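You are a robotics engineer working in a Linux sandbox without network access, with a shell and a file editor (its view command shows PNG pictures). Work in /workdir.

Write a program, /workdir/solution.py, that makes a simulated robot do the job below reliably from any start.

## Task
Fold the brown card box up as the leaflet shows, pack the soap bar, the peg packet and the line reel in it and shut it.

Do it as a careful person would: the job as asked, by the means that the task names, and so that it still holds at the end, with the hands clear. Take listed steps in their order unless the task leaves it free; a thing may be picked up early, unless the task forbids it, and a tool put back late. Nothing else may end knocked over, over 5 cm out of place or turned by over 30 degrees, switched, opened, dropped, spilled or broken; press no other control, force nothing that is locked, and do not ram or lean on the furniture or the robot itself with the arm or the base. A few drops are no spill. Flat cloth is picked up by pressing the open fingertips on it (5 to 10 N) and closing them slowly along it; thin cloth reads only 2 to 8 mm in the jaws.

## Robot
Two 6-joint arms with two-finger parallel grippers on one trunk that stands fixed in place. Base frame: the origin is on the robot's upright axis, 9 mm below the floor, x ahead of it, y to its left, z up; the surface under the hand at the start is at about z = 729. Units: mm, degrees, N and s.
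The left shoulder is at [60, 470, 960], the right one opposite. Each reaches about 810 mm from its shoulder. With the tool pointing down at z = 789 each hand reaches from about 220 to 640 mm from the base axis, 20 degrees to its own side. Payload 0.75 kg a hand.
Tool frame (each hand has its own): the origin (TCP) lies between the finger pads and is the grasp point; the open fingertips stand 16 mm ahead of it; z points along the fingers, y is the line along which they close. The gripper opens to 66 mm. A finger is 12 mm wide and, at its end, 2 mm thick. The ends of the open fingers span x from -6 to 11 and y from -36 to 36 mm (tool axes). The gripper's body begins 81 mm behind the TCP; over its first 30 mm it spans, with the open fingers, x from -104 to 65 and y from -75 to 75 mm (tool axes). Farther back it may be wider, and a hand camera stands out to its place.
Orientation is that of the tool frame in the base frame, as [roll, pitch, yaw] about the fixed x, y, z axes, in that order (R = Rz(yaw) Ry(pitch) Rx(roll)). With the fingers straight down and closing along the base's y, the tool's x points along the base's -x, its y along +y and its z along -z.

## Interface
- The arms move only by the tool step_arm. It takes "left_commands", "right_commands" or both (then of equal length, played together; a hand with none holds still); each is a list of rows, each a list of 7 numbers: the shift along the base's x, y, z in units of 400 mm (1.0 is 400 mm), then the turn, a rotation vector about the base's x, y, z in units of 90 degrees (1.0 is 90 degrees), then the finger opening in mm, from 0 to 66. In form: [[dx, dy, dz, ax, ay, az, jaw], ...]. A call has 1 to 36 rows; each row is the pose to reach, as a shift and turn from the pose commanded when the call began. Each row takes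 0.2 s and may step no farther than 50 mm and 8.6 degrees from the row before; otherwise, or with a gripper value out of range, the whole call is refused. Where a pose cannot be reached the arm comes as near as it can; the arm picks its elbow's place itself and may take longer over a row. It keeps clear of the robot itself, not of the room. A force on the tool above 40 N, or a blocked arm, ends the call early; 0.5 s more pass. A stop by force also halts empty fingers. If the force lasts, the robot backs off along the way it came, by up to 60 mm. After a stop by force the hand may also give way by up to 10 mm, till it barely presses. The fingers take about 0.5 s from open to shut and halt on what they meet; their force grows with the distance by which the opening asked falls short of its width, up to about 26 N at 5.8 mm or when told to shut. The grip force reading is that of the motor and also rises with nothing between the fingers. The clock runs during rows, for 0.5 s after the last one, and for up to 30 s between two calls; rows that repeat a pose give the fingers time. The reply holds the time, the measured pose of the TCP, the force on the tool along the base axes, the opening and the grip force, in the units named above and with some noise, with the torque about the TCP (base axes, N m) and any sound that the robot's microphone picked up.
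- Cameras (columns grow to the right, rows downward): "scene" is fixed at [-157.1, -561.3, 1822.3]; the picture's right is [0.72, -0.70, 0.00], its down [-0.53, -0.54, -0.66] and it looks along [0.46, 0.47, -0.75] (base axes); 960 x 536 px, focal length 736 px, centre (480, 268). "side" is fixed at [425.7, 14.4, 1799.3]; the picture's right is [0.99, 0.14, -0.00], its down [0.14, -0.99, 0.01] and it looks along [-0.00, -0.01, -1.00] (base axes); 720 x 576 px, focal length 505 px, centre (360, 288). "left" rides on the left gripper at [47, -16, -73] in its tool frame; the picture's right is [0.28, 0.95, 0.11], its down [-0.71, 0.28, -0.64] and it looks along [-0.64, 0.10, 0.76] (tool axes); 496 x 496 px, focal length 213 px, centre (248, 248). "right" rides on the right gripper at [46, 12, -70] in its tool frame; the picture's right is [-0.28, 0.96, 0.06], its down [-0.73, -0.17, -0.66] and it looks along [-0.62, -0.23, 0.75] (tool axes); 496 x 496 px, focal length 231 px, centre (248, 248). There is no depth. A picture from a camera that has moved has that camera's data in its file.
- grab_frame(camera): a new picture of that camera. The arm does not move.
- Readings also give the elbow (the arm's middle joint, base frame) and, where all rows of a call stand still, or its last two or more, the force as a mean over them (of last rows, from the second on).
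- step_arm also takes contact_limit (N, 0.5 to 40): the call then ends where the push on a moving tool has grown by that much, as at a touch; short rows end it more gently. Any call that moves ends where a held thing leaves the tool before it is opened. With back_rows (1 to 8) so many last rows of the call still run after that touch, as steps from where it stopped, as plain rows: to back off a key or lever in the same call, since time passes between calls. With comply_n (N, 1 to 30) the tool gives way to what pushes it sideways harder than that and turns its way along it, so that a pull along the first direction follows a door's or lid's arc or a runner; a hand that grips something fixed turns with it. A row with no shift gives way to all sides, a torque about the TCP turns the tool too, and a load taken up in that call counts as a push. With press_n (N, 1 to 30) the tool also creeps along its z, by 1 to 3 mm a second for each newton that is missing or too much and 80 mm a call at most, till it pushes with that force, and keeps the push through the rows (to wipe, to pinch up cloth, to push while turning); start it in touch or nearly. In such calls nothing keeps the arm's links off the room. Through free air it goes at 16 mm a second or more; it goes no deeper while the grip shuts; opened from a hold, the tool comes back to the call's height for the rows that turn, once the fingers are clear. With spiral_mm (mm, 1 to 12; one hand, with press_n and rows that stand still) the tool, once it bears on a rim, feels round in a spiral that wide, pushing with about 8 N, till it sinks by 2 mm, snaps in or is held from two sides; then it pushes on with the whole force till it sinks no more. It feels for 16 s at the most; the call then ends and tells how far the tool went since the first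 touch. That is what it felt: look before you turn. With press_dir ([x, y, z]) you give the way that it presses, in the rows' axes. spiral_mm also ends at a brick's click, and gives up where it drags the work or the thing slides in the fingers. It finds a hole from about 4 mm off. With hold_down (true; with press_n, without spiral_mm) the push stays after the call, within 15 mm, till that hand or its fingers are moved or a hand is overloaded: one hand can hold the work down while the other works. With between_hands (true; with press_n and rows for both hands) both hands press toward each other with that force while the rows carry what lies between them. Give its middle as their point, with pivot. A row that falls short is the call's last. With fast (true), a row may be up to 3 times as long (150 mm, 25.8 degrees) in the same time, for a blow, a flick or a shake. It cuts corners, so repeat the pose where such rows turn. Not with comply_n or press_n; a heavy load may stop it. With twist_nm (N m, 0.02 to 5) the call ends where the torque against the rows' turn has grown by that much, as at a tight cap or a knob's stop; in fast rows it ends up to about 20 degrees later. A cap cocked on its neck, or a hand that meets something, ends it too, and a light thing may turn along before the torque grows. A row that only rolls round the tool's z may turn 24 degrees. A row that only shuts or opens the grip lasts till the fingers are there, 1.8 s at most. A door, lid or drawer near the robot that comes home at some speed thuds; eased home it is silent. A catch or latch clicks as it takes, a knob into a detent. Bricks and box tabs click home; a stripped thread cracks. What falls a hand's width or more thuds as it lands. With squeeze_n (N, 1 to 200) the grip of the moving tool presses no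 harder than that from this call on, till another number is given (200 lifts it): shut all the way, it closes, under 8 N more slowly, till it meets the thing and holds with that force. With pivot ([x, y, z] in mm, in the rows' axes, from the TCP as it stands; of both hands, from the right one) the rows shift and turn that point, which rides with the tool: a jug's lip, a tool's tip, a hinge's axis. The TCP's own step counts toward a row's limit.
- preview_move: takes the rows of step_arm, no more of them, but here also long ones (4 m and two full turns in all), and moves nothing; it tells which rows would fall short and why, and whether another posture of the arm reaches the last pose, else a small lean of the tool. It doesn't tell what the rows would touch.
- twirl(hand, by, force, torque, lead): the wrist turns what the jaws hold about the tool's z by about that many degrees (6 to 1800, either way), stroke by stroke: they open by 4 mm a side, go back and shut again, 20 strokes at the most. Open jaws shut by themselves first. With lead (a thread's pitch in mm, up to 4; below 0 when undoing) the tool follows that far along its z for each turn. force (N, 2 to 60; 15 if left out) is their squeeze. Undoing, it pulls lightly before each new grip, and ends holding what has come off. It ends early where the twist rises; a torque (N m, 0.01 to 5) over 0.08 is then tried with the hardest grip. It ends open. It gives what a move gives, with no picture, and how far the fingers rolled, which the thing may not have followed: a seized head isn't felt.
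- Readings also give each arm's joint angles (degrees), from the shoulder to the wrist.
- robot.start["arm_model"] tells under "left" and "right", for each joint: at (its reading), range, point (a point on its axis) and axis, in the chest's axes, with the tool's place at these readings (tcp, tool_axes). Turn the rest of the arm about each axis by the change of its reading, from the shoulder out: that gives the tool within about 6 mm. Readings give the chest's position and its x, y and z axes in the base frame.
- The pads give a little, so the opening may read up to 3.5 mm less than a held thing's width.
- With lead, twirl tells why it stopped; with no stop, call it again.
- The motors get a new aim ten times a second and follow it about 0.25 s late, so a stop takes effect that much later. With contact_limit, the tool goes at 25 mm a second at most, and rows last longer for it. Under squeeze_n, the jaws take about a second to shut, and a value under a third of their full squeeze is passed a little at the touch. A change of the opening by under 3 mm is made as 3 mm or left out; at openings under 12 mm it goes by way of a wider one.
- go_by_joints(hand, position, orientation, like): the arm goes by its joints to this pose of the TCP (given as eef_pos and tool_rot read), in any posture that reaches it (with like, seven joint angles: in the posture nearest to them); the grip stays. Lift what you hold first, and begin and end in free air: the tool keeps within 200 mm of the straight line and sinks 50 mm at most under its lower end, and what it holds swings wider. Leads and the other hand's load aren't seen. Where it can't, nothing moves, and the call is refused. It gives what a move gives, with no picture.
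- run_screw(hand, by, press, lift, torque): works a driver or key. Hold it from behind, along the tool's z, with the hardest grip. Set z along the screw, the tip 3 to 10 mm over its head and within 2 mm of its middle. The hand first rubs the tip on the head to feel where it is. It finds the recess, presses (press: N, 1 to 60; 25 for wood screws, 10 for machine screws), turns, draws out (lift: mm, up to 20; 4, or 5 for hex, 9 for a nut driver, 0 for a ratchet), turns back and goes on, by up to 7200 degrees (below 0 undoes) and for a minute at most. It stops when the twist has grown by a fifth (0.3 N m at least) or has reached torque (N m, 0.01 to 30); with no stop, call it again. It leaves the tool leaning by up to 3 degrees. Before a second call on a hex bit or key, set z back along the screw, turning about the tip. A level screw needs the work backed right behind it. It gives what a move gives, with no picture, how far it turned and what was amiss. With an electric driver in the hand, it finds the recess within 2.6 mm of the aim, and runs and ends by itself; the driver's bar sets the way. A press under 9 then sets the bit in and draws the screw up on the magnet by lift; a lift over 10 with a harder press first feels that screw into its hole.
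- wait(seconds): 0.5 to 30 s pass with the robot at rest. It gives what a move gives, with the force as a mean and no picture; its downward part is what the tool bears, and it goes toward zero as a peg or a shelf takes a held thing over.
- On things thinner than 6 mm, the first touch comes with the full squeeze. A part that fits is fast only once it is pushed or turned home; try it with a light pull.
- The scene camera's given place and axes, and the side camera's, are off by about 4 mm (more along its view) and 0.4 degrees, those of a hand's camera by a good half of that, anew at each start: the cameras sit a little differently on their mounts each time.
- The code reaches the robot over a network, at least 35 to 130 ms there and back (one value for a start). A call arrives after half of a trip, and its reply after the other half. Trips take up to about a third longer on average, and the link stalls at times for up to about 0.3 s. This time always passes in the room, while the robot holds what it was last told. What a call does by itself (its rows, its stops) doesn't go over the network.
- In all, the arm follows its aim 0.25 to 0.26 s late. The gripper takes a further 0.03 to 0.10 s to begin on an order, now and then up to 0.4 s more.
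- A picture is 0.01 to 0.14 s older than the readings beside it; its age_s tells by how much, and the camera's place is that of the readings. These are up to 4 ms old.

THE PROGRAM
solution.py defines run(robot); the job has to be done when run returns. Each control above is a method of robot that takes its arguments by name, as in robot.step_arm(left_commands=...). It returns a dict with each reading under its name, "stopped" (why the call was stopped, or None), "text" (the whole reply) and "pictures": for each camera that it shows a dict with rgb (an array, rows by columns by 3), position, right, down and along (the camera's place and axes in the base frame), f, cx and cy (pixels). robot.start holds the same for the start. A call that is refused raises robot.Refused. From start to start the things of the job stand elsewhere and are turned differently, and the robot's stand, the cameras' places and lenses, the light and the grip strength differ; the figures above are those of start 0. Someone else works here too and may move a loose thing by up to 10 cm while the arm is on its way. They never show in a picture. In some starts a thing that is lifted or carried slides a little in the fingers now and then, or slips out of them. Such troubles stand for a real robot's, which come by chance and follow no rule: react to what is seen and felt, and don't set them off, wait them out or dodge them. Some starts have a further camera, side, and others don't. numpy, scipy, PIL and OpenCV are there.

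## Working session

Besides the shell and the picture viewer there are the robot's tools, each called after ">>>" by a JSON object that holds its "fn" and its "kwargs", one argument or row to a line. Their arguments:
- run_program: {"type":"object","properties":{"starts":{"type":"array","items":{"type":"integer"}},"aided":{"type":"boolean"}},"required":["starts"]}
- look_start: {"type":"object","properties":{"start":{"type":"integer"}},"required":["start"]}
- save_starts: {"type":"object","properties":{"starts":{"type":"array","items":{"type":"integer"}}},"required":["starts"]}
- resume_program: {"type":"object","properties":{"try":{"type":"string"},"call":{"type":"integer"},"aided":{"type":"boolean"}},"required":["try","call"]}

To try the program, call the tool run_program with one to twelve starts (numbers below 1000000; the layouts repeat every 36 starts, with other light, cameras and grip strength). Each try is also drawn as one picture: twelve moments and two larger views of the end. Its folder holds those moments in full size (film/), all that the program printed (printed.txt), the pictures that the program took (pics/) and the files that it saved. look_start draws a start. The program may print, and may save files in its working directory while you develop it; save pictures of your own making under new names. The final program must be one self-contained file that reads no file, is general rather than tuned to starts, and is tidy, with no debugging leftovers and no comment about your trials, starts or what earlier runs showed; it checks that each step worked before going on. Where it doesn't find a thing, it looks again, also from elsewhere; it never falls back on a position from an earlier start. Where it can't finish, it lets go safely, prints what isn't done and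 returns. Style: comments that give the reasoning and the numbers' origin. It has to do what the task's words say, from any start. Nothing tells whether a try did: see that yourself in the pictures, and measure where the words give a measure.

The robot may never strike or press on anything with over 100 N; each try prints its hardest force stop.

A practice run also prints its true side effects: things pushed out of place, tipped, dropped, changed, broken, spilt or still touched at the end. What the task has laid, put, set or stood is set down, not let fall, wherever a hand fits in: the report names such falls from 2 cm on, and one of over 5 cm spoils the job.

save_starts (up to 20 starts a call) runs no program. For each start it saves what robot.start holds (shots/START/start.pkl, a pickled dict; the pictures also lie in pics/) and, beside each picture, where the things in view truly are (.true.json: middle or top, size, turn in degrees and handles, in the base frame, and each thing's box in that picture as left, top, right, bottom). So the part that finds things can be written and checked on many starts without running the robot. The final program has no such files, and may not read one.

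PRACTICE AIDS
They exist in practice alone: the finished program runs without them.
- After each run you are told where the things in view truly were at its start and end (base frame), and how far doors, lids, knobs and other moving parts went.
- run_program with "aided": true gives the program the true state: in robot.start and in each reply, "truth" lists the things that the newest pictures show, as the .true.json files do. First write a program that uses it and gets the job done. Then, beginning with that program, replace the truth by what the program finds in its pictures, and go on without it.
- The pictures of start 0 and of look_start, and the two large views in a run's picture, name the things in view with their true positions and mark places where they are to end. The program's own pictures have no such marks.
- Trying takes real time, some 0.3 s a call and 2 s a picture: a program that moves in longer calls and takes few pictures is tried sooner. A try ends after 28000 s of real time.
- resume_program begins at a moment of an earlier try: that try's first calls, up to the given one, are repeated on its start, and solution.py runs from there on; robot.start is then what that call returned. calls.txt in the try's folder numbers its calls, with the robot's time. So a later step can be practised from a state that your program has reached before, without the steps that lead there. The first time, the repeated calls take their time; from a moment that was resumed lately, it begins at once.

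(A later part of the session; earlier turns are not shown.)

View /workdir/v/a.png

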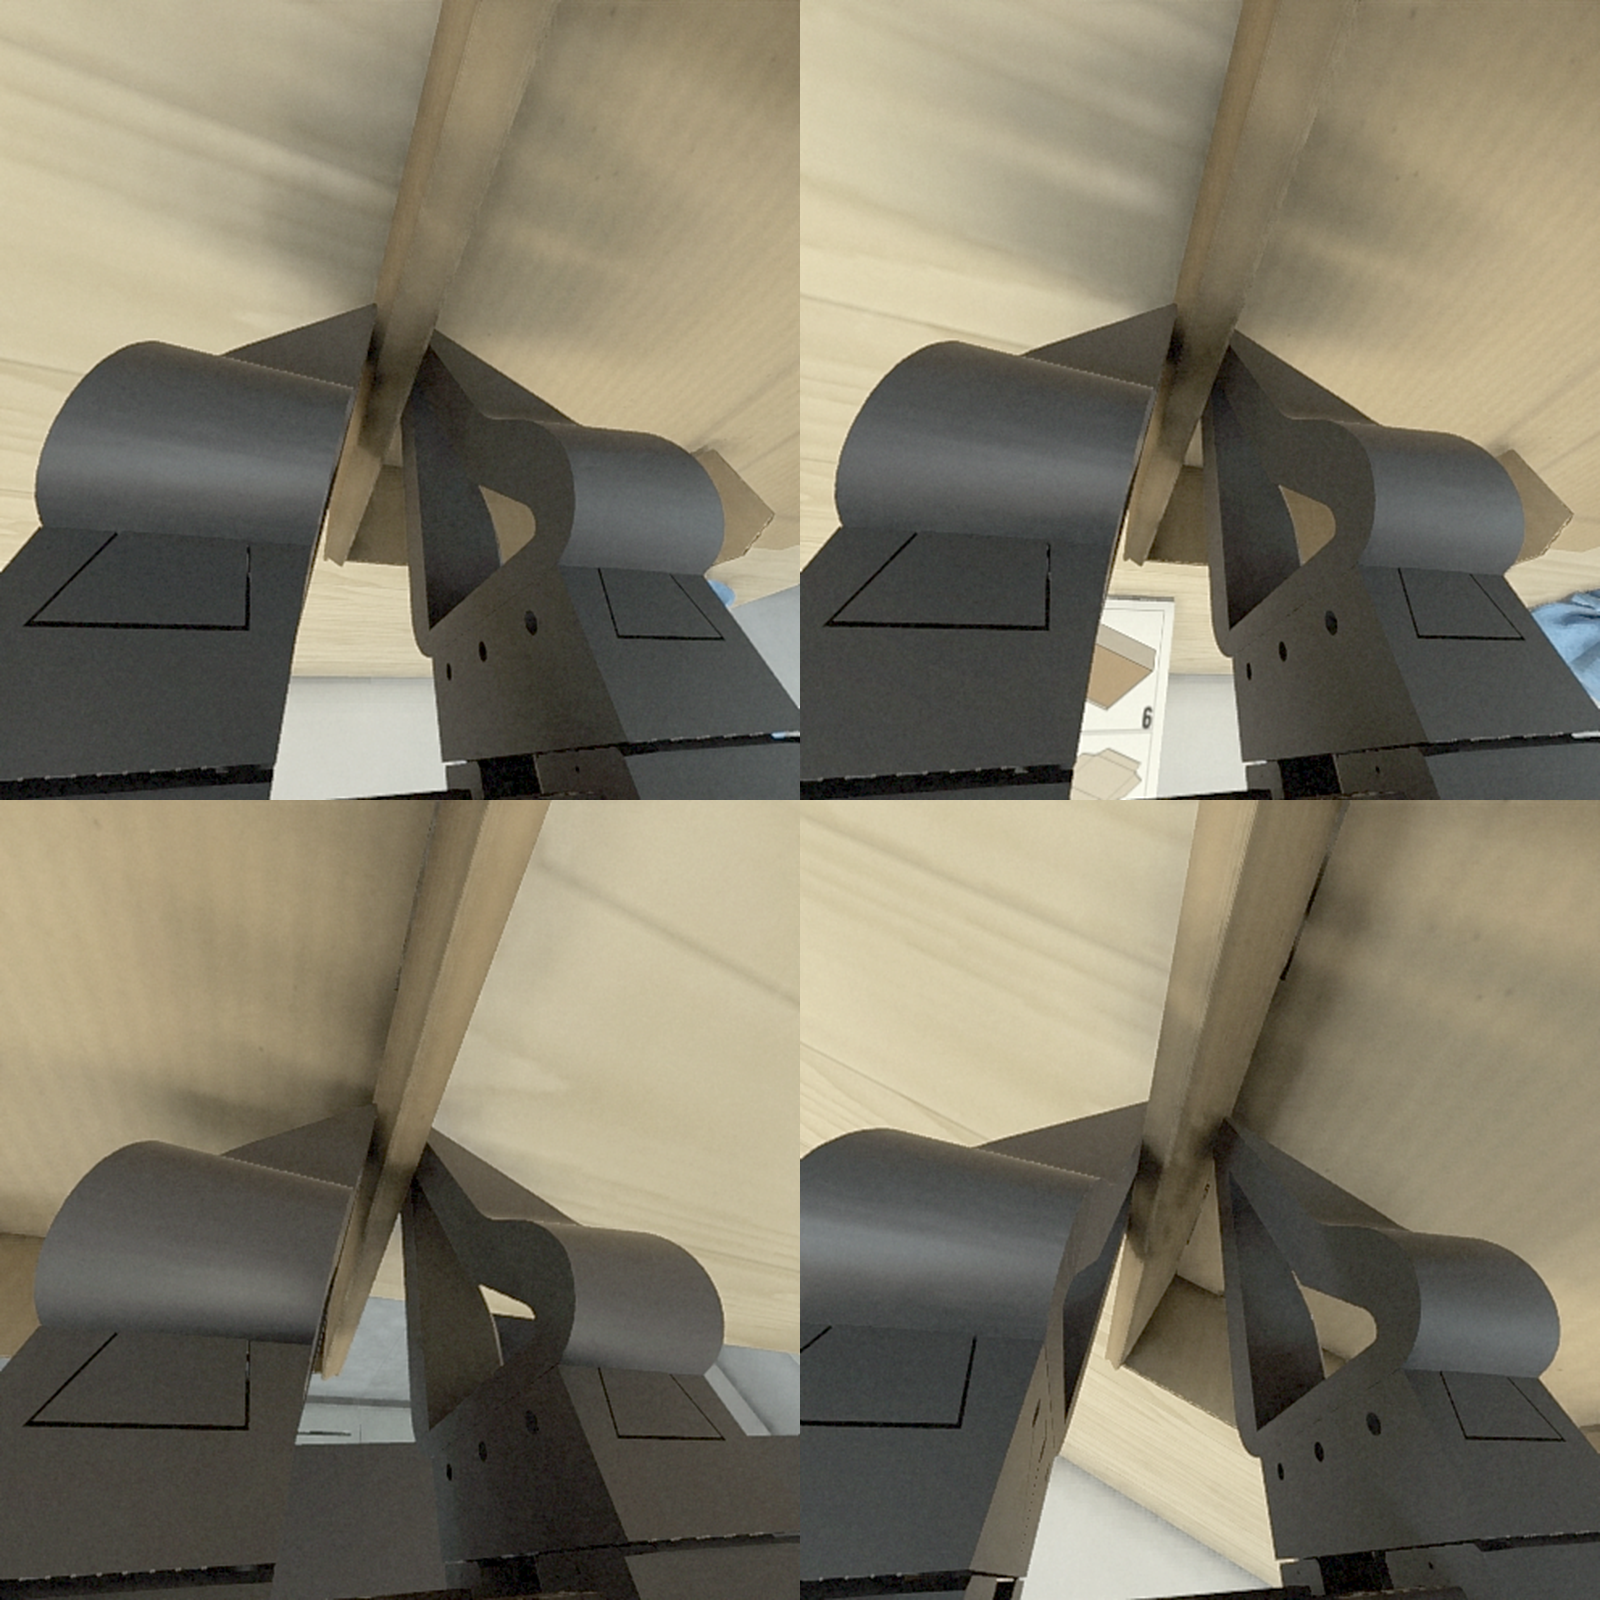

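```bash
cd /workdir && cat build.sh && wc -l src/*.py dev.py && cat src/a_base.py src/b_arm.py
```

```text
#!/bin/bash
# build.sh [script]: library + (dev helpers + script) -> solution.py ; lib.py = library alone
cd /workdir; cat src/*.py > lib.py
if [ -n "$1" ]; then cat lib.py dev.py $1 > solution.py; else cp lib.py solution.py; fi
python3 -c "import ast;ast.parse(open('solution.py').read())"
   84 src/a_base.py
  232 src/b_arm.py
  248 src/c_model.py
   39 src/e_fold.py
  268 src/f_job.py
   91 dev.py
  962 total
import re

import cv2
import numpy as np
from scipy import ndimage
from scipy.spatial.transform import Rotation

HANDS = ("left", "right")
X, Y, Z = np.eye(3)


class Failed(Exception):
    """A step could not be done; the text says which."""


# ---------------------------------------------------------------- poses

def unit(v):
    v = np.asarray(v, float)
    return v / np.linalg.norm(v, axis=-1, keepdims=True)


def rot(v):
    """Rotation matrix of a rotation vector (radians)."""
    a = float(np.sqrt(v[0] ** 2 + v[1] ** 2 + v[2] ** 2))
    if a < 1e-12:
        return np.eye(3)
    x, y, z = v[0] / a, v[1] / a, v[2] / a
    k = np.array([[0, -z, y], [z, 0, -x], [-y, x, 0]])
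    return np.eye(3) + np.sin(a) * k + (1 - np.cos(a)) * k @ k


def turn(axis, degrees):
    return rot(np.asarray(axis, float) * np.radians(degrees))


def rotvec(r):
    v = 0.5 * np.array([r[2, 1] - r[1, 2], r[0, 2] - r[2, 0], r[1, 0] - r[0, 1]])
    sin, cos = np.sqrt(v @ v), (r[0, 0] + r[1, 1] + r[2, 2] - 1) / 2
    if cos < -0.99:
        return Rotation.from_matrix(r[:3, :3]).as_rotvec()
    return v * (np.arctan2(sin, cos) / sin if sin > 1e-12 else 1)


def pose(p=(0, 0, 0), r=None):
    t = np.eye(4)
    t[:3, 3] = p
    if r is not None:
        t[:3, :3] = r
    return t


def inverse(t):
    return pose(-t[:3, :3].T @ t[:3, 3], t[:3, :3].T)


def apply(t, points):
    return np.asarray(points, float) @ t[:3, :3].T + t[:3, 3]


def about(point, axis, degrees):
    """The motion that turns things about a line."""
    r = turn(axis, degrees)
    return pose(point - r @ point, r)


def gap(a, b):
    """Shift and rotation vector that lead from pose a to pose b."""
    return b[:3, 3] - a[:3, 3], rotvec(b[:3, :3] @ a[:3, :3].T)


def blend(a, b, f):
    shift, spin = gap(a, b)
    return pose(a[:3, 3] + f * shift, rot(f * spin) @ a[:3, :3])


def heading(v):
    return np.degrees(np.arctan2(v[1], v[0]))


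def wrap(degrees, period=360):
    return (degrees + period / 2) % period - period / 2


# ---------------------------------------------------------------- arms

TIP = np.array([3.5, 0, 16])
JOINTS = [0, 1, 3, 4, 5, 6]     # the third of the seven readings is a dummy
BAND = np.array([0.15, 0.65, 0.33, 0.15, 0.17, 0.2])
STICK = np.array([0.08, 0.25, 0.2, 0.3, 0.3, 0.3])
SAG = np.array([0.16, 0.16, 0.1, 0.47, 0.56, 1.16])


class Arm:
    def __init__(self, start, hand):
        self.hand = hand
        model = start["arm_model"][hand]
        chest = pose(start["chest position"], np.array(start["chest axes"]).T)
        self.at = np.array(model["at"])[JOINTS]
        self.limits = np.array(model["range"])[JOINTS].T + [[3], [-3]]
        self.points = apply(chest, np.array(model["point"])[JOINTS])
        self.axes = unit(np.array(model["axis"])[JOINTS] @ chest[:3, :3].T)
        u, _, v = np.linalg.svd(np.array(model["tool_axes"]).T)
        self.tool = chest @ pose(model["tcp"], u @ v)
        self.shoulder = self.points[1]
        self.error = np.zeros(N_ERROR)
        self.jaw = 66.0
        self.push = np.zeros(3)
        self.read(start)
        self.lead = 0.18 * SAG * self.loads(self.q)
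        self.command = self.order(self.q, self.lead)
        self.aim = self.q.copy()

    def chain(self, q):
        t, axes, points = np.eye(4), [], []
        for axis, point, angle in zip(self.axes, self.points, q - self.at):
            t = t @ about(point, axis, angle)
            axes.append(t[:3, :3] @ axis)
            points.append(t[:3, :3] @ point + t[:3, 3])
        return t @ self.tool, np.array(axes), np.array(points)

    def solve(self, goal, q):
        q = np.array(q, float)
        for _ in range(40):
            t, axes, points = self.chain(q)
            shift, spin = gap(t, goal)
            miss = np.r_[shift, 200 * spin]
            if miss @ miss < 1e-3:
                break
            jac = np.c_[np.cross(axes, t[:3, 3] - points), 200 * axes].T
            step = np.degrees(np.linalg.solve(jac.T @ jac + 25 * np.eye(6), jac.T @ miss))
            q = np.clip(q + step * min(1, 20 / abs(step).max()), *self.limits)
        return q, np.sqrt(miss @ miss)

    def read(self, reply):
        h = self.hand
        self.reading = pose(reply[h + "_eef_pos"], Rotation.from_euler("xyz", reply[h + "_tool_rot"], degrees=True).as_matrix())
        self.q = np.array(reply[h + "_joint angles"])[JOINTS]
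        t, axes, points = self.chain(self.q)
        shift, spin = gap(t, self.reading)
        jac = np.c_[np.cross(axes, t[:3, 3] - points), 60 * axes].T
        self.q += np.degrees(np.linalg.solve(jac.T @ jac + 3600 * np.eye(6), jac.T @ np.r_[shift, 60 * spin]))
        self.opening = reply[h + "_finger_gap"]
        self.force = np.array(reply.get(h + "_mean force", reply[h + "_force"]))

    def loads(self, q):
        """Gravity's moment about each joint, in N m, for rough link weights."""
        t, axes, points = self.chain(q)
        out = np.zeros(6)
        for place, newtons, joints in ((points[2], 8, 2), (points[4], 5, 3), (apply(t, [-10, 0, -110]), 8, 6)):
            arm = place - points[:joints]
            out[:joints] += newtons * (arm[:, 0] * axes[:joints, 1] - arm[:, 1] * axes[:joints, 0]) / 1000
        return out

    def slack(self, q, error=None):
        error = self.error if error is None else error
        return error[:6] + error[6:12] * self.loads(q)

    def true(self, q=None):
        q = self.q if q is None else q
        return self.chain(q + self.slack(q))[0]

    def joints_for(self, goal, q):
        real, miss = self.solve(goal, q + self.slack(q))
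        return real - self.slack(real - self.slack(real)), miss

    def posture(self, goal):
        """Joint angles for a pose, with the wrist bent downward."""
        waist = self.axes[0, 2] * heading(goal[:3, 3] - 180 * goal[:3, 2] - self.shoulder)
        q = np.array([waist, 30, 90, 0, 55, 0.0])
        q[5] = np.clip(np.degrees(gap(self.chain(q)[0], goal)[1] @ self.chain(q)[1][5]), -165, 165)
        return self.joints_for(goal, q)

    def strain(self, goals, floor):
        """How awkward a run of poses is: near the joints' limits, a straight wrist or the deck."""
        q, _ = self.posture(goals[0][0])
        worst = 0
        for goal, _ in goals:
            q, miss = self.joints_for(goal, q)
            hull = apply(goal, HULL)
            room = min(np.maximum(hull[:, 0] - DECK_X, hull[:, 2] - DECK_Z).min(), hull[:, 2].min() - floor - 10)
            margin = np.minimum(q - self.limits[0], self.limits[1] - q).min()
            worst = max(worst, 100 * (miss > 1) + max(0, 12 - margin) + max(0, 30 - abs(q[4])) + 5 * max(0, 5 - room))
        return worst

    def order(self, q, lead):
        t, axes, points = self.chain(q)
        pushing = np.cross(axes, apply(t, TIP) - points) @ self.push / 1000
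        lead = np.where(lead * pushing < -0.2, 0, lead)
        return self.chain(q + lead + SAG * (1.45 * pushing - self.loads(q)))[0]

    def band(self, q):
        band = BAND.copy()
        band[1] += 0.07 * abs(self.loads(q)[1])
        return band


N_ERROR = 12


class Hands:
    def __init__(self, robot):
        self.robot = robot
        self.arms = {h: Arm(robot.start, h) for h in HANDS}
        self.left, self.right = self.arms["left"], self.arms["right"]
        self.reply, self.heard = robot.start, ""

    def route(self, arm, goals, pace):
        """Joint angles and jaw openings, row by row, through a list of (pose, opening)."""
        q, jaw, rows = arm.aim, arm.jaw, []
        here = arm.true(q)
        for goal in goals:
            goal, opening = goal if isinstance(goal, tuple) else (goal, jaw)
            shift, spin = gap(here, goal)
            n = int(max(1, np.ceil(np.linalg.norm(shift) / pace - 0.05), np.ceil(np.degrees(np.linalg.norm(spin)) / min(7, 1.5 + pace / 3))))
            for i in range(1, n + 1):
                q, miss = arm.joints_for(blend(here, goal, i / n), q)
                if miss > 3 and i == n:
                    raise Failed(f"the {arm.hand} arm does not reach {goal[:3, 3].round()} {q.round()}")
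                rows.append((q, jaw + (opening - jaw) * i / n))
            here, jaw = goal, opening
        return rows

    def move(self, pace=30, free=HANDS, rest=1, options=None, **goals):
        routes = {h: self.route(self.arms[h], g if isinstance(g, list) else [g], pace) for h, g in goals.items()}
        return self.play(routes, free, rest, options)

    def travel(self, hand, goal, height):
        """Rise to a height, swing over by the joints and come down on the goal."""
        arm = self.arms[hand]
        here, (there, jaw) = arm.true(arm.aim), goal
        over = [pose(max(0, height - t[2, 3]) * Z) @ t for t in (here, there)]
        rows = self.route(arm, over[:1], 35)
        end, miss = arm.posture(there)
        if miss > 3:
            raise Failed(f"the {hand} arm does not reach {there[:3, 3].round()}")
        down = [end]
        steps = int((over[1][2, 3] - there[2, 3]) / 30) + 1
        for i in range(steps):
            down.append(arm.joints_for(blend(there, over[1], (i + 1) / steps), down[-1])[0])
        first, last = rows[-1][0], down.pop()
        n = int(max(abs(last - first).max() / 7.5, np.linalg.norm(gap(*over)[0]) / 40)) + 1
        rows += [(first + (last - first) * (i + 1) / n, jaw) for i in range(n)] + [(q, jaw) for q in down[::-1]]
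        return self.play({hand: rows})

    def play(self, routes, free=HANDS, rest=1, options=None):
        n = max(len(r) for r in routes.values())
        state = {h: (self.arms[h].aim, self.arms[h].lead, self.arms[h].jaw) for h in routes}
        plan = {h: [] for h in routes}
        for i in range(n):
            new, pause = {}, False
            for h, route in routes.items():
                arm = self.arms[h]
                q0, lead0, _ = state[h]
                q, jaw = route[min(i, len(route) - 1)]
                band = arm.band(q)
                lead = np.clip(lead0 + 20 * (q - q0), -band, band)
                pause |= abs(lead - lead0)[1] > 1.0 and not arm.push.any()
                new[h] = (q, lead, jaw)
            for h in routes:
                q, lead, jaw = new[h]
                if pause:
                    plan[h].append((self.arms[h].order(state[h][0], lead), state[h][2]))
                plan[h].append((self.arms[h].order(q, lead), jaw))
            state = new
        self.heard = ""
        steps = [dict(zip(plan, step)) for step in zip(*plan.values())]
        steps += steps[-1:] * rest
        while steps:
            steps = steps[self.send(steps, options or {}):]
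            if self.reply["stopped"] and "left the tool" not in self.reply["stopped"]:
                break
        for h, arm in self.arms.items():
            arm.read(self.reply)
            if h in routes:
                arm.aim, arm.lead = state[h][:2]
                if self.reply["stopped"]:
                    arm.aim, arm.lead = arm.q.copy(), np.zeros(6)
                elif h in free:
                    band = arm.band(arm.q) + STICK
                    arm.lead = np.clip(arm.aim + arm.lead - arm.q, -band, band)
                    arm.aim = arm.q.copy()
                arm.command = arm.order(arm.aim, arm.lead)
        return self.reply["stopped"]


    def send(self, steps, options):
        """Play as many of the steps as one call holds; tell how many are done."""
        last = {h: self.arms[h].command for h in steps[0]}
        rows = []
        for i, step in enumerate(steps):
            gaps = [gap(last[h], t) for h, (t, _) in step.items()]
            parts = int(max(max(np.linalg.norm(s) / 49, np.degrees(np.linalg.norm(w)) / 8.4) for s, w in gaps)) + 1
            if rows and (len(rows) + parts > 36 or any(np.linalg.norm(gap(self.arms[h].command, t)[1]) > 2.8 for h, (t, _) in step.items())):
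                break
            rows += [(i, {h: (blend(last[h], t, (k + 1) / parts), jaw) for h, (t, jaw) in step.items()}) for k in range(parts)]
            last = {h: t for h, (t, _) in step.items()}
        call = dict(options)
        for h in last:
            arm = self.arms[h]
            call[h + "_commands"] = [[*map(float, np.concatenate(gap(arm.command, row[h][0])) / np.repeat([400, np.pi / 2], 3)), float(row[h][1])] for _, row in rows]
            arm.command, arm.jaw = rows[-1][1][h]
        self.reply = self.robot.step_arm(**call)
        self.heard += " ".join(l for l in self.reply["text"].splitlines() if "click" in l or "sound" in l or "thud" in l)
        if "short" in self.reply["text"] or self.reply["stopped"]:
            print("MOVE", self.reply["t"], self.reply["stopped"], [l for l in self.reply["text"].splitlines() if "short" in l])
        if not self.reply["stopped"]:
            return rows[-1][0] + 1
        number = re.search(r"row (\d+)", self.reply["stopped"])
        done, row = rows[min(len(rows), int(number[1])) - 1 if number else -1]
        for h in last:
            arm = self.arms[h]
            arm.read(self.reply)
            arm.command, arm.jaw = arm.reading, row[h][1]
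        return done + 1
```

```bash
cd /workdir && cat src/e_fold.py src/f_job.py
```

```text
# ---------------------------------------------------------------- hand poses at a crease

DECK_X, DECK_Z = 178, 842
BLOCKS = np.array([[[-15, 15], [-75, 75], [-100, -75]], [[-115, -35], [-30, 30], [-145, -93]], [[30, 67], [-25, 25], [-97, -73]], [[-35, 35], [-35, 35], [-170, -100]]], float)
HULL = np.array([[x, y, z] for xs, ys, zs in BLOCKS for x in xs for y in ys for z in zs])


def polar(r, degrees, off=0.0):
    """A point r along a flap that stands at this angle and off to its outer side: (outward, up) from the crease."""
    a = np.radians(degrees)
    return np.array([r * np.cos(a) + off * np.sin(a), r * np.sin(a) - off * np.cos(a)])


class Crease:
    """Hand poses in the plane across a crease."""

    def __init__(self, box, angles, name, along=0.0, tilt=0.0, flip=1):
        parent, point, axis, _ = CUT[name]
        out = np.cross(Z, axis)
        self.frame = box @ frames(angles)[parent] @ pose(np.array([*point, 0]) + along * abs(axis), np.array([axis, out, Z]).T)
        self.rest = turn(Y, tilt) @ np.diag([-flip, flip, -1.0])
        self.flip = flip
        self.corner = 3.7 - 4.7 * np.clip(self.rest[2, 0] * 20, -1, 1)

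    def hand(self, point, lean, opening, tip=0, jaw=None):
        """The outer (1) or inner (-1) fingertip, or their middle, at a point; the hand leans inward."""
        r = turn(X, lean) @ self.rest
        t = self.frame @ pose([0, *point] - r @ [self.corner, tip * self.flip * opening / 2, 16], r)
        return t, float(np.clip(opening if jaw is None else jaw, 0, 66))

    def pinned(self, inset, lean, opening, jaw=None, up=0):
        """The inner fingertip on the card; as the hand leans, the tip rolls onto its 2 mm thick back."""
        return self.hand([-inset, 1 + up + 2.5 * np.sin(np.radians(max(0, lean)))], lean, opening, -1, jaw)


def lifted(goal, by):
    return pose(by * Z) @ goal[0], goal[1]


# ---------------------------------------------------------------- the job

TILTS = (0, -10, 10, -18, 18, -25, 25)
WORK = np.array([405.0, 330.0])


class Folder:
    def __init__(self, robot):
        self.robot = robot
        self.hands = Hands(robot)
        self.arm = self.hands.left
        self.box, self.angles = None, {}

    def angle(self, name):
        return self.angles.get(name, 0)

    def raised(self, name):
        return self.angle(name) + (0.88 * self.angle("inner") if name == "top" else 0)

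    def move(self, goals, pace=10, touching=False, rest=1, **options):
        options.setdefault('squeeze_n', 200)
        return self.hands.move(pace, () if touching else HANDS, rest, options, **{self.arm.hand: goals})

    def rim(self):
        t = panel_poses(self.box, self.angles)[EDGE_PANEL]
        return np.einsum("nij,nj->ni", t[:, :3, :3], EDGE_PLACE) + t[:, :3, 3]

    def travel(self, goal):
        shift, spin = gap(self.arm.true(), goal[0])
        near = np.linalg.norm(shift[:2]) < 25 and np.linalg.norm(spin) < 0.6
        return self.hands.travel(self.arm.hand, goal, 0 if near else self.rim()[:, 2].max() + 45)

    def strain(self, goals):
        rim = self.rim()
        p = np.concatenate([apply(inverse(goal), rim) for goal, _ in goals])[:, None]
        room = np.maximum(BLOCKS[..., 0] - p, p - BLOCKS[..., 1]).max(2).min()
        return self.arm.strain(goals, self.box[2, 3]) + 3 * max(0, 5 - room)

    def tips(self, c):
        """Inner and outer fingertip in the plane across a crease: (outward, up)."""
        return apply(inverse(c.frame) @ self.arm.true(), [[c.corner, s * c.flip * self.arm.opening / 2, 16] for s in (-1, 1)])[:, 1:]

    def crease(self, name, path, along=0.0, tilts=TILTS):
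        """The way to hold the hand at a crease that makes path(crease) easiest for the arm."""
        best = None
        for tilt in tilts:
            for flip in (1, -1):
                c = Crease(self.box, self.angles, name, along, tilt, flip)
                goals = path(c)
                cost = self.strain(goals) + abs(tilt) / 5 + abs(self.arm.posture(goals[0][0])[0] - self.arm.q).max() / 200
                if best is None or cost < best[0]:
                    best = cost, c, tilt, flip
        if best[0] < 12 or tilts is TILTS:
            self.note("crease", name, round(best[0], 1), best[2:])
        best[1].cost = best[0]
        return best[1]

    def drag(self, target):
        """Slide the blank under a fingertip."""
        for _ in range(6):
            shift = np.r_[target - self.box[:2, 3], 0]
            if np.linalg.norm(shift) < 12:
                return
            at = apply(self.box, [0, 0, 17])
            down = (pose(at, turn(Z, heading(at - self.arm.shoulder)) @ np.diag([-1.0, 1, -1])), 0)
            self.travel(lifted(down, 8))
            self.move(down, 4, True)
            self.arm.push = -6 * Z
            self.move([down, (pose(shift) @ down[0], 0)], 15, True)
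            self.feel()
            self.arm.push = 0 * Z
            self.move((pose(shift + 30 * Z) @ down[0], 0), 15)
            self.look("dragged")

    def settle(self, goal, within=0.8):
        """Repeat a move in free air until the friction's leftover is small."""
        for _ in range(3):
            if np.linalg.norm(apply(self.arm.true(), TIP) - apply(goal[0], TIP)) < within:
                break
            self.move(goal)

    def pin(self, down, force=16):
        self.travel(lifted(down, 5))
        self.settle(lifted(down, 4))
        self.move(down, 4, True, 0)
        self.arm.push = -force * Z
        self.move([down, down], 4, True, 0)

    def unpin(self, c, inset, lean, opening=66):
        self.arm.push = 0 * Z
        self.move([c.hand([-inset, 6], lean, self.arm.opening, -1, self.arm.jaw)] + [c.hand([-inset, 6], lean, opening, -1)] * 2
                  + [c.hand([-inset, 25], lean / 2, opening, -1)], 15, squeeze_n=8)

    def peel(self, name, width, along=0.0, hold=5):
        """Lift a flap by its edge."""
        begin = max(0, self.raised(name))
        edge = polar(width, begin, CARD / 2)
        inset = min(2.5 if name == "inner" else 15, 62.5 - edge[0])
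        flat = begin < 3
        for top in (48, 42, 36, 28, 20):
            c = self.crease(name, lambda c: [c.hand([-inset, 1], lean, inset + edge[0] - 8, -1) for lean in np.linspace(0, top, 7)], along, (0,) if flat else TILTS)
            if c.cost < 12:
                break
        opening = min(66, inset + edge[0] + 4 + begin / 4)
        self.pin(c.hand([-inset, 1], -1.5, opening, -1))
        lean = -2
        span = inset + edge[0] - 1.5
        if flat:
            card = self.tips(c)[0, 1]
            self.move([c.hand([-inset, 1], -1.5, span, -1)] * 2 + [c.hand([-inset, 3], -5, span, -1)], 20, True, 0)
            lean = np.degrees((self.tips(c)[1, 1] - card) / span)
            self.note(round(lean, 1))
        else:
            self.move([c.hand([-inset, 1], lean, span + 1, -1)], 20, True, 0)
        self.move([c.hand([-inset, 1], lean, span, -1, self.arm.jaw)] + [c.hand([-inset, 1], lean, span, -1, span - 9)] * 2, 20, True, 0, squeeze_n=8)
        self.feel(c)
        left = self.arm.opening + 1 - edge[0]
        high = max(0, edge[1] + 1)
        goals = []
        for f in np.linspace(0, 1, int(top / 6) + 2)[1:] ** 1.2:
            line = polar(width, begin + f * (top + 2) * (1 + left / width), CARD / 2) + [left, -1.4]
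            span = np.sqrt(line @ line - high ** 2)
            lean = heading(line) - heading([span, high])
            goals.append(c.pinned(inset, lean, span - 1)[0])
        self.move([(g, span - 9) for g in goals], 20, True, 0, squeeze_n=9)
        self.robot.wait(seconds=hold)
        self.feel(c, name)
        self.unpin(c, inset, lean)
        self.look("free")

    def lift(self, name, width, along=0.0):
        for _ in range(7):
            if self.raised(name) > 38:
                return
            self.peel(name, width, along)
        raise Failed("not raised")

    def fold(self, name, width, most, enough, along=0.0, hold=8):
        self.lift(name, width, along)
        for _ in range(4):
            if self.raised(name) > enough:
                return
            self.lay(name, width, most, along, hold)

    def lay(self, name, width, most, along=0.0, hold=0):
        """Pin behind a half raised flap; shut and roll the jaws so that the outer finger lays it over."""
        begin = self.raised(name)
        edge = polar(width, begin, CARD / 2)
        inset = min(60 - max(edge[0], 2), 50)

        def course(top):
            end = min(most, 90 + top + np.degrees(np.arcsin(min(1, (inset * np.cos(np.radians(top)) - 2) / (width + 2)))))
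            for angle in np.linspace(begin, end, 16):
                lean = top * np.clip((angle - 65) / (end - 75), 0, 1)
                line = polar(1, lean)
                if angle - lean < 90:
                    yield angle, lean, (polar(width, angle, CARD / 2) + [inset, -CARD / 2]) @ line
                else:
                    normal = polar(0, angle, 1)
                    yield angle, lean, (CARD / 2 - normal @ [-inset, CARD / 2]) / (normal @ line)

        top = min(45, 80 - inset)
        while True:
            c = self.crease(name, lambda c: [c.pinned(inset, lean, o) for _, lean, o in list(course(top))[::3]], along)
            if c.cost < 12 or top < 20:
                break
            top -= 6
        steps = list(course(top))
        self.note(np.round([inset, *steps[-1]]))
        self.pin(c.hand([-inset, 1], 0, min(66, steps[0][2] + 10), -1), 15)
        self.move([c.pinned(inset, lean, o) for _, lean, o in steps], 20, True, 1, squeeze_n=18)
        if hold:
            self.robot.wait(seconds=hold)
        self.feel(c, name)
        back = [step for step in steps[::-2] if step[0] > 0.5 * steps[-1][0]]
        self.move([c.pinned(inset, lean, o) for _, lean, o in back] + [c.pinned(inset, back[-1][1], 66)], 20, True, 0)
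        self.arm.push = 0 * Z
        self.move([c.hand([-inset, 8], back[-1][1], 66, -1), c.hand([-min(inset, 28), 25], 0, 66, -1)], 15)
        self.look("laid")

    def ear(self, s, e, top=135, tip=5):
        name = ("ear", s, e)
        stands = self.angles["side", s]
        corner = apply(self.box, [s * HALF_U, e * EAR_V, 0])

        def held(way, side, angle, jaw=0, out=0, load=0):
            flip, tilt = way
            r = turn(Z, s * e * tilt) @ np.array([np.cross(flip * Z, -s * X), flip * Z, -s * X]).T
            tipped = about(corner, self.box[:3, 0], e * tip * np.interp(load, [0, 12, 130], [0, 0.6, 1]))
            at = [s * (146 - 22 + out), e * (EAR_V + 30 - tilt / 6), 0]
            return tipped @ self.box @ frames({("side", s): side, name: angle})[name] @ pose(at - r @ TIP, r), jaw

        def above(way, angle, jaw):
            return lifted((pose(held(way, stands, angle, jaw, 22)[0][:3, 3], held(way, 86, angle, jaw)[0][:3, :3]), jaw), 16)

        now, side = self.angles.get(name, 0), 88
        cost = lambda way: self.strain([above(way, now, 40)] + [held(way, side, a) for a in np.linspace(now, top, 8)]) + abs(way[1]) / 10
        way = min([(flip, tilt) for flip in (1, -1) for tilt in (0, 15, 30)], key=cost)
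        self.note(name, way, cost(way))
        self.travel(above(way, now, 40))
        self.move([held(way, side, now, 40)], 10)
        self.move([held(way, side, now)] * 3 + [held(way, side, a, load=a - now) for a in np.linspace(now, top, 22)], 20, True)
        self.robot.wait(seconds=6)
        self.look("over", keep=True)
        rest = 0.6 * top + 2
        self.move([held(way, side, a, load=4 * (a - rest - 8)) for a in np.linspace(top, rest, 10)] + [held(way, side, rest, 20)] * 2 + [lifted(above(way, rest, 20), 12)], 20)
        self.look("ear")

    def hold_down(self, point):
        """Press the shut left hand on the card."""
        at = apply(self.box, [*point, 17])
        down = (pose(at, turn(Z, heading(at - self.arm.shoulder)) @ np.diag([-1.0, 1, -1])), 0)
        self.travel(lifted(down, 8))
        self.move(down, 4, True)
        self.arm.push = -8 * Z
        self.move([down, down], 4, True)
        return down

    def tuck(self):
        """Set the jaws on the front wall's top like a fork, push it upright and sink down astride it."""
        front = self.angle("front")
        down = self.hold_down((0, 110))
        self.arm = self.hands.right

        def held(c, wall, lean, radius, opening, away=0):
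            return c.hand(polar(radius, wall, CARD / 2) + [away, 0], lean, opening, 1)

        def roll(c):
            keys = np.array([[front, -40, 38, 66], [89, -40, 38, 66], [89, -24, 36, 34], [89, -20, 24, 26], [89, -18, 10, 24]])
            return [held(c, *[np.interp(i, [0, 8, 14, 18, 22], k) for k in keys.T]) for i in range(23)]

        grip = lambda c, lean, jaw=0, z=12: c.hand([-5, z], lean, 0, 0, jaw)
        c = self.crease("front", lambda c: roll(c) + [grip(c, -18)])
        self.travel(lifted(held(c, front, -40, 38, 66, 30), 35))
        self.move([held(c, front, -40, 38, 66, 6)])
        self.feel(c, "front")
        for k in range(11):
            self.move(roll(c)[1 + 2 * k:3 + 2 * k], 20, True, 0)
            self.feel(c, "front")
            if self.arm.force[2] > 30:
                raise Failed("jam")
        self.hands.left.push = 0 * Z
        self.hands.move(left=lifted(down, 150))
        self.move([grip(c, -18)] * 6, 20, True)
        self.feel(c, "front")
        self.robot.wait(seconds=10)
        self.look("tucked", keep=True)
        self.move([grip(c, -18, 30), grip(c, -18, 30), grip(c, -18, 30), c.hand([20, 90], -18, 30)])
        self.look("free")
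        self.arm = self.hands.left

    def shift(self, s, target):
        """Take the blank by a side and slide it to a pose."""
        name = ("side", s)
        a = self.angles[name]
        held = lambda c, jaw=0, r=25: c.hand(polar(r, a), a - 90, 0, 0, jaw)
        c = self.crease(name, lambda c: [held(c)])
        self.travel(held(c, 40, 60))
        self.move([held(c, 40)] + [held(c)] * 3)
        way = target @ inverse(self.box)
        c.frame = way @ c.frame
        self.move([held(c)], 12)
        a = 92
        self.move([held(c)] * 3)
        a = 87
        self.move([held(c, 30)] * 2 + [held(c, 30, 70)])
        self.look("shifted")
```

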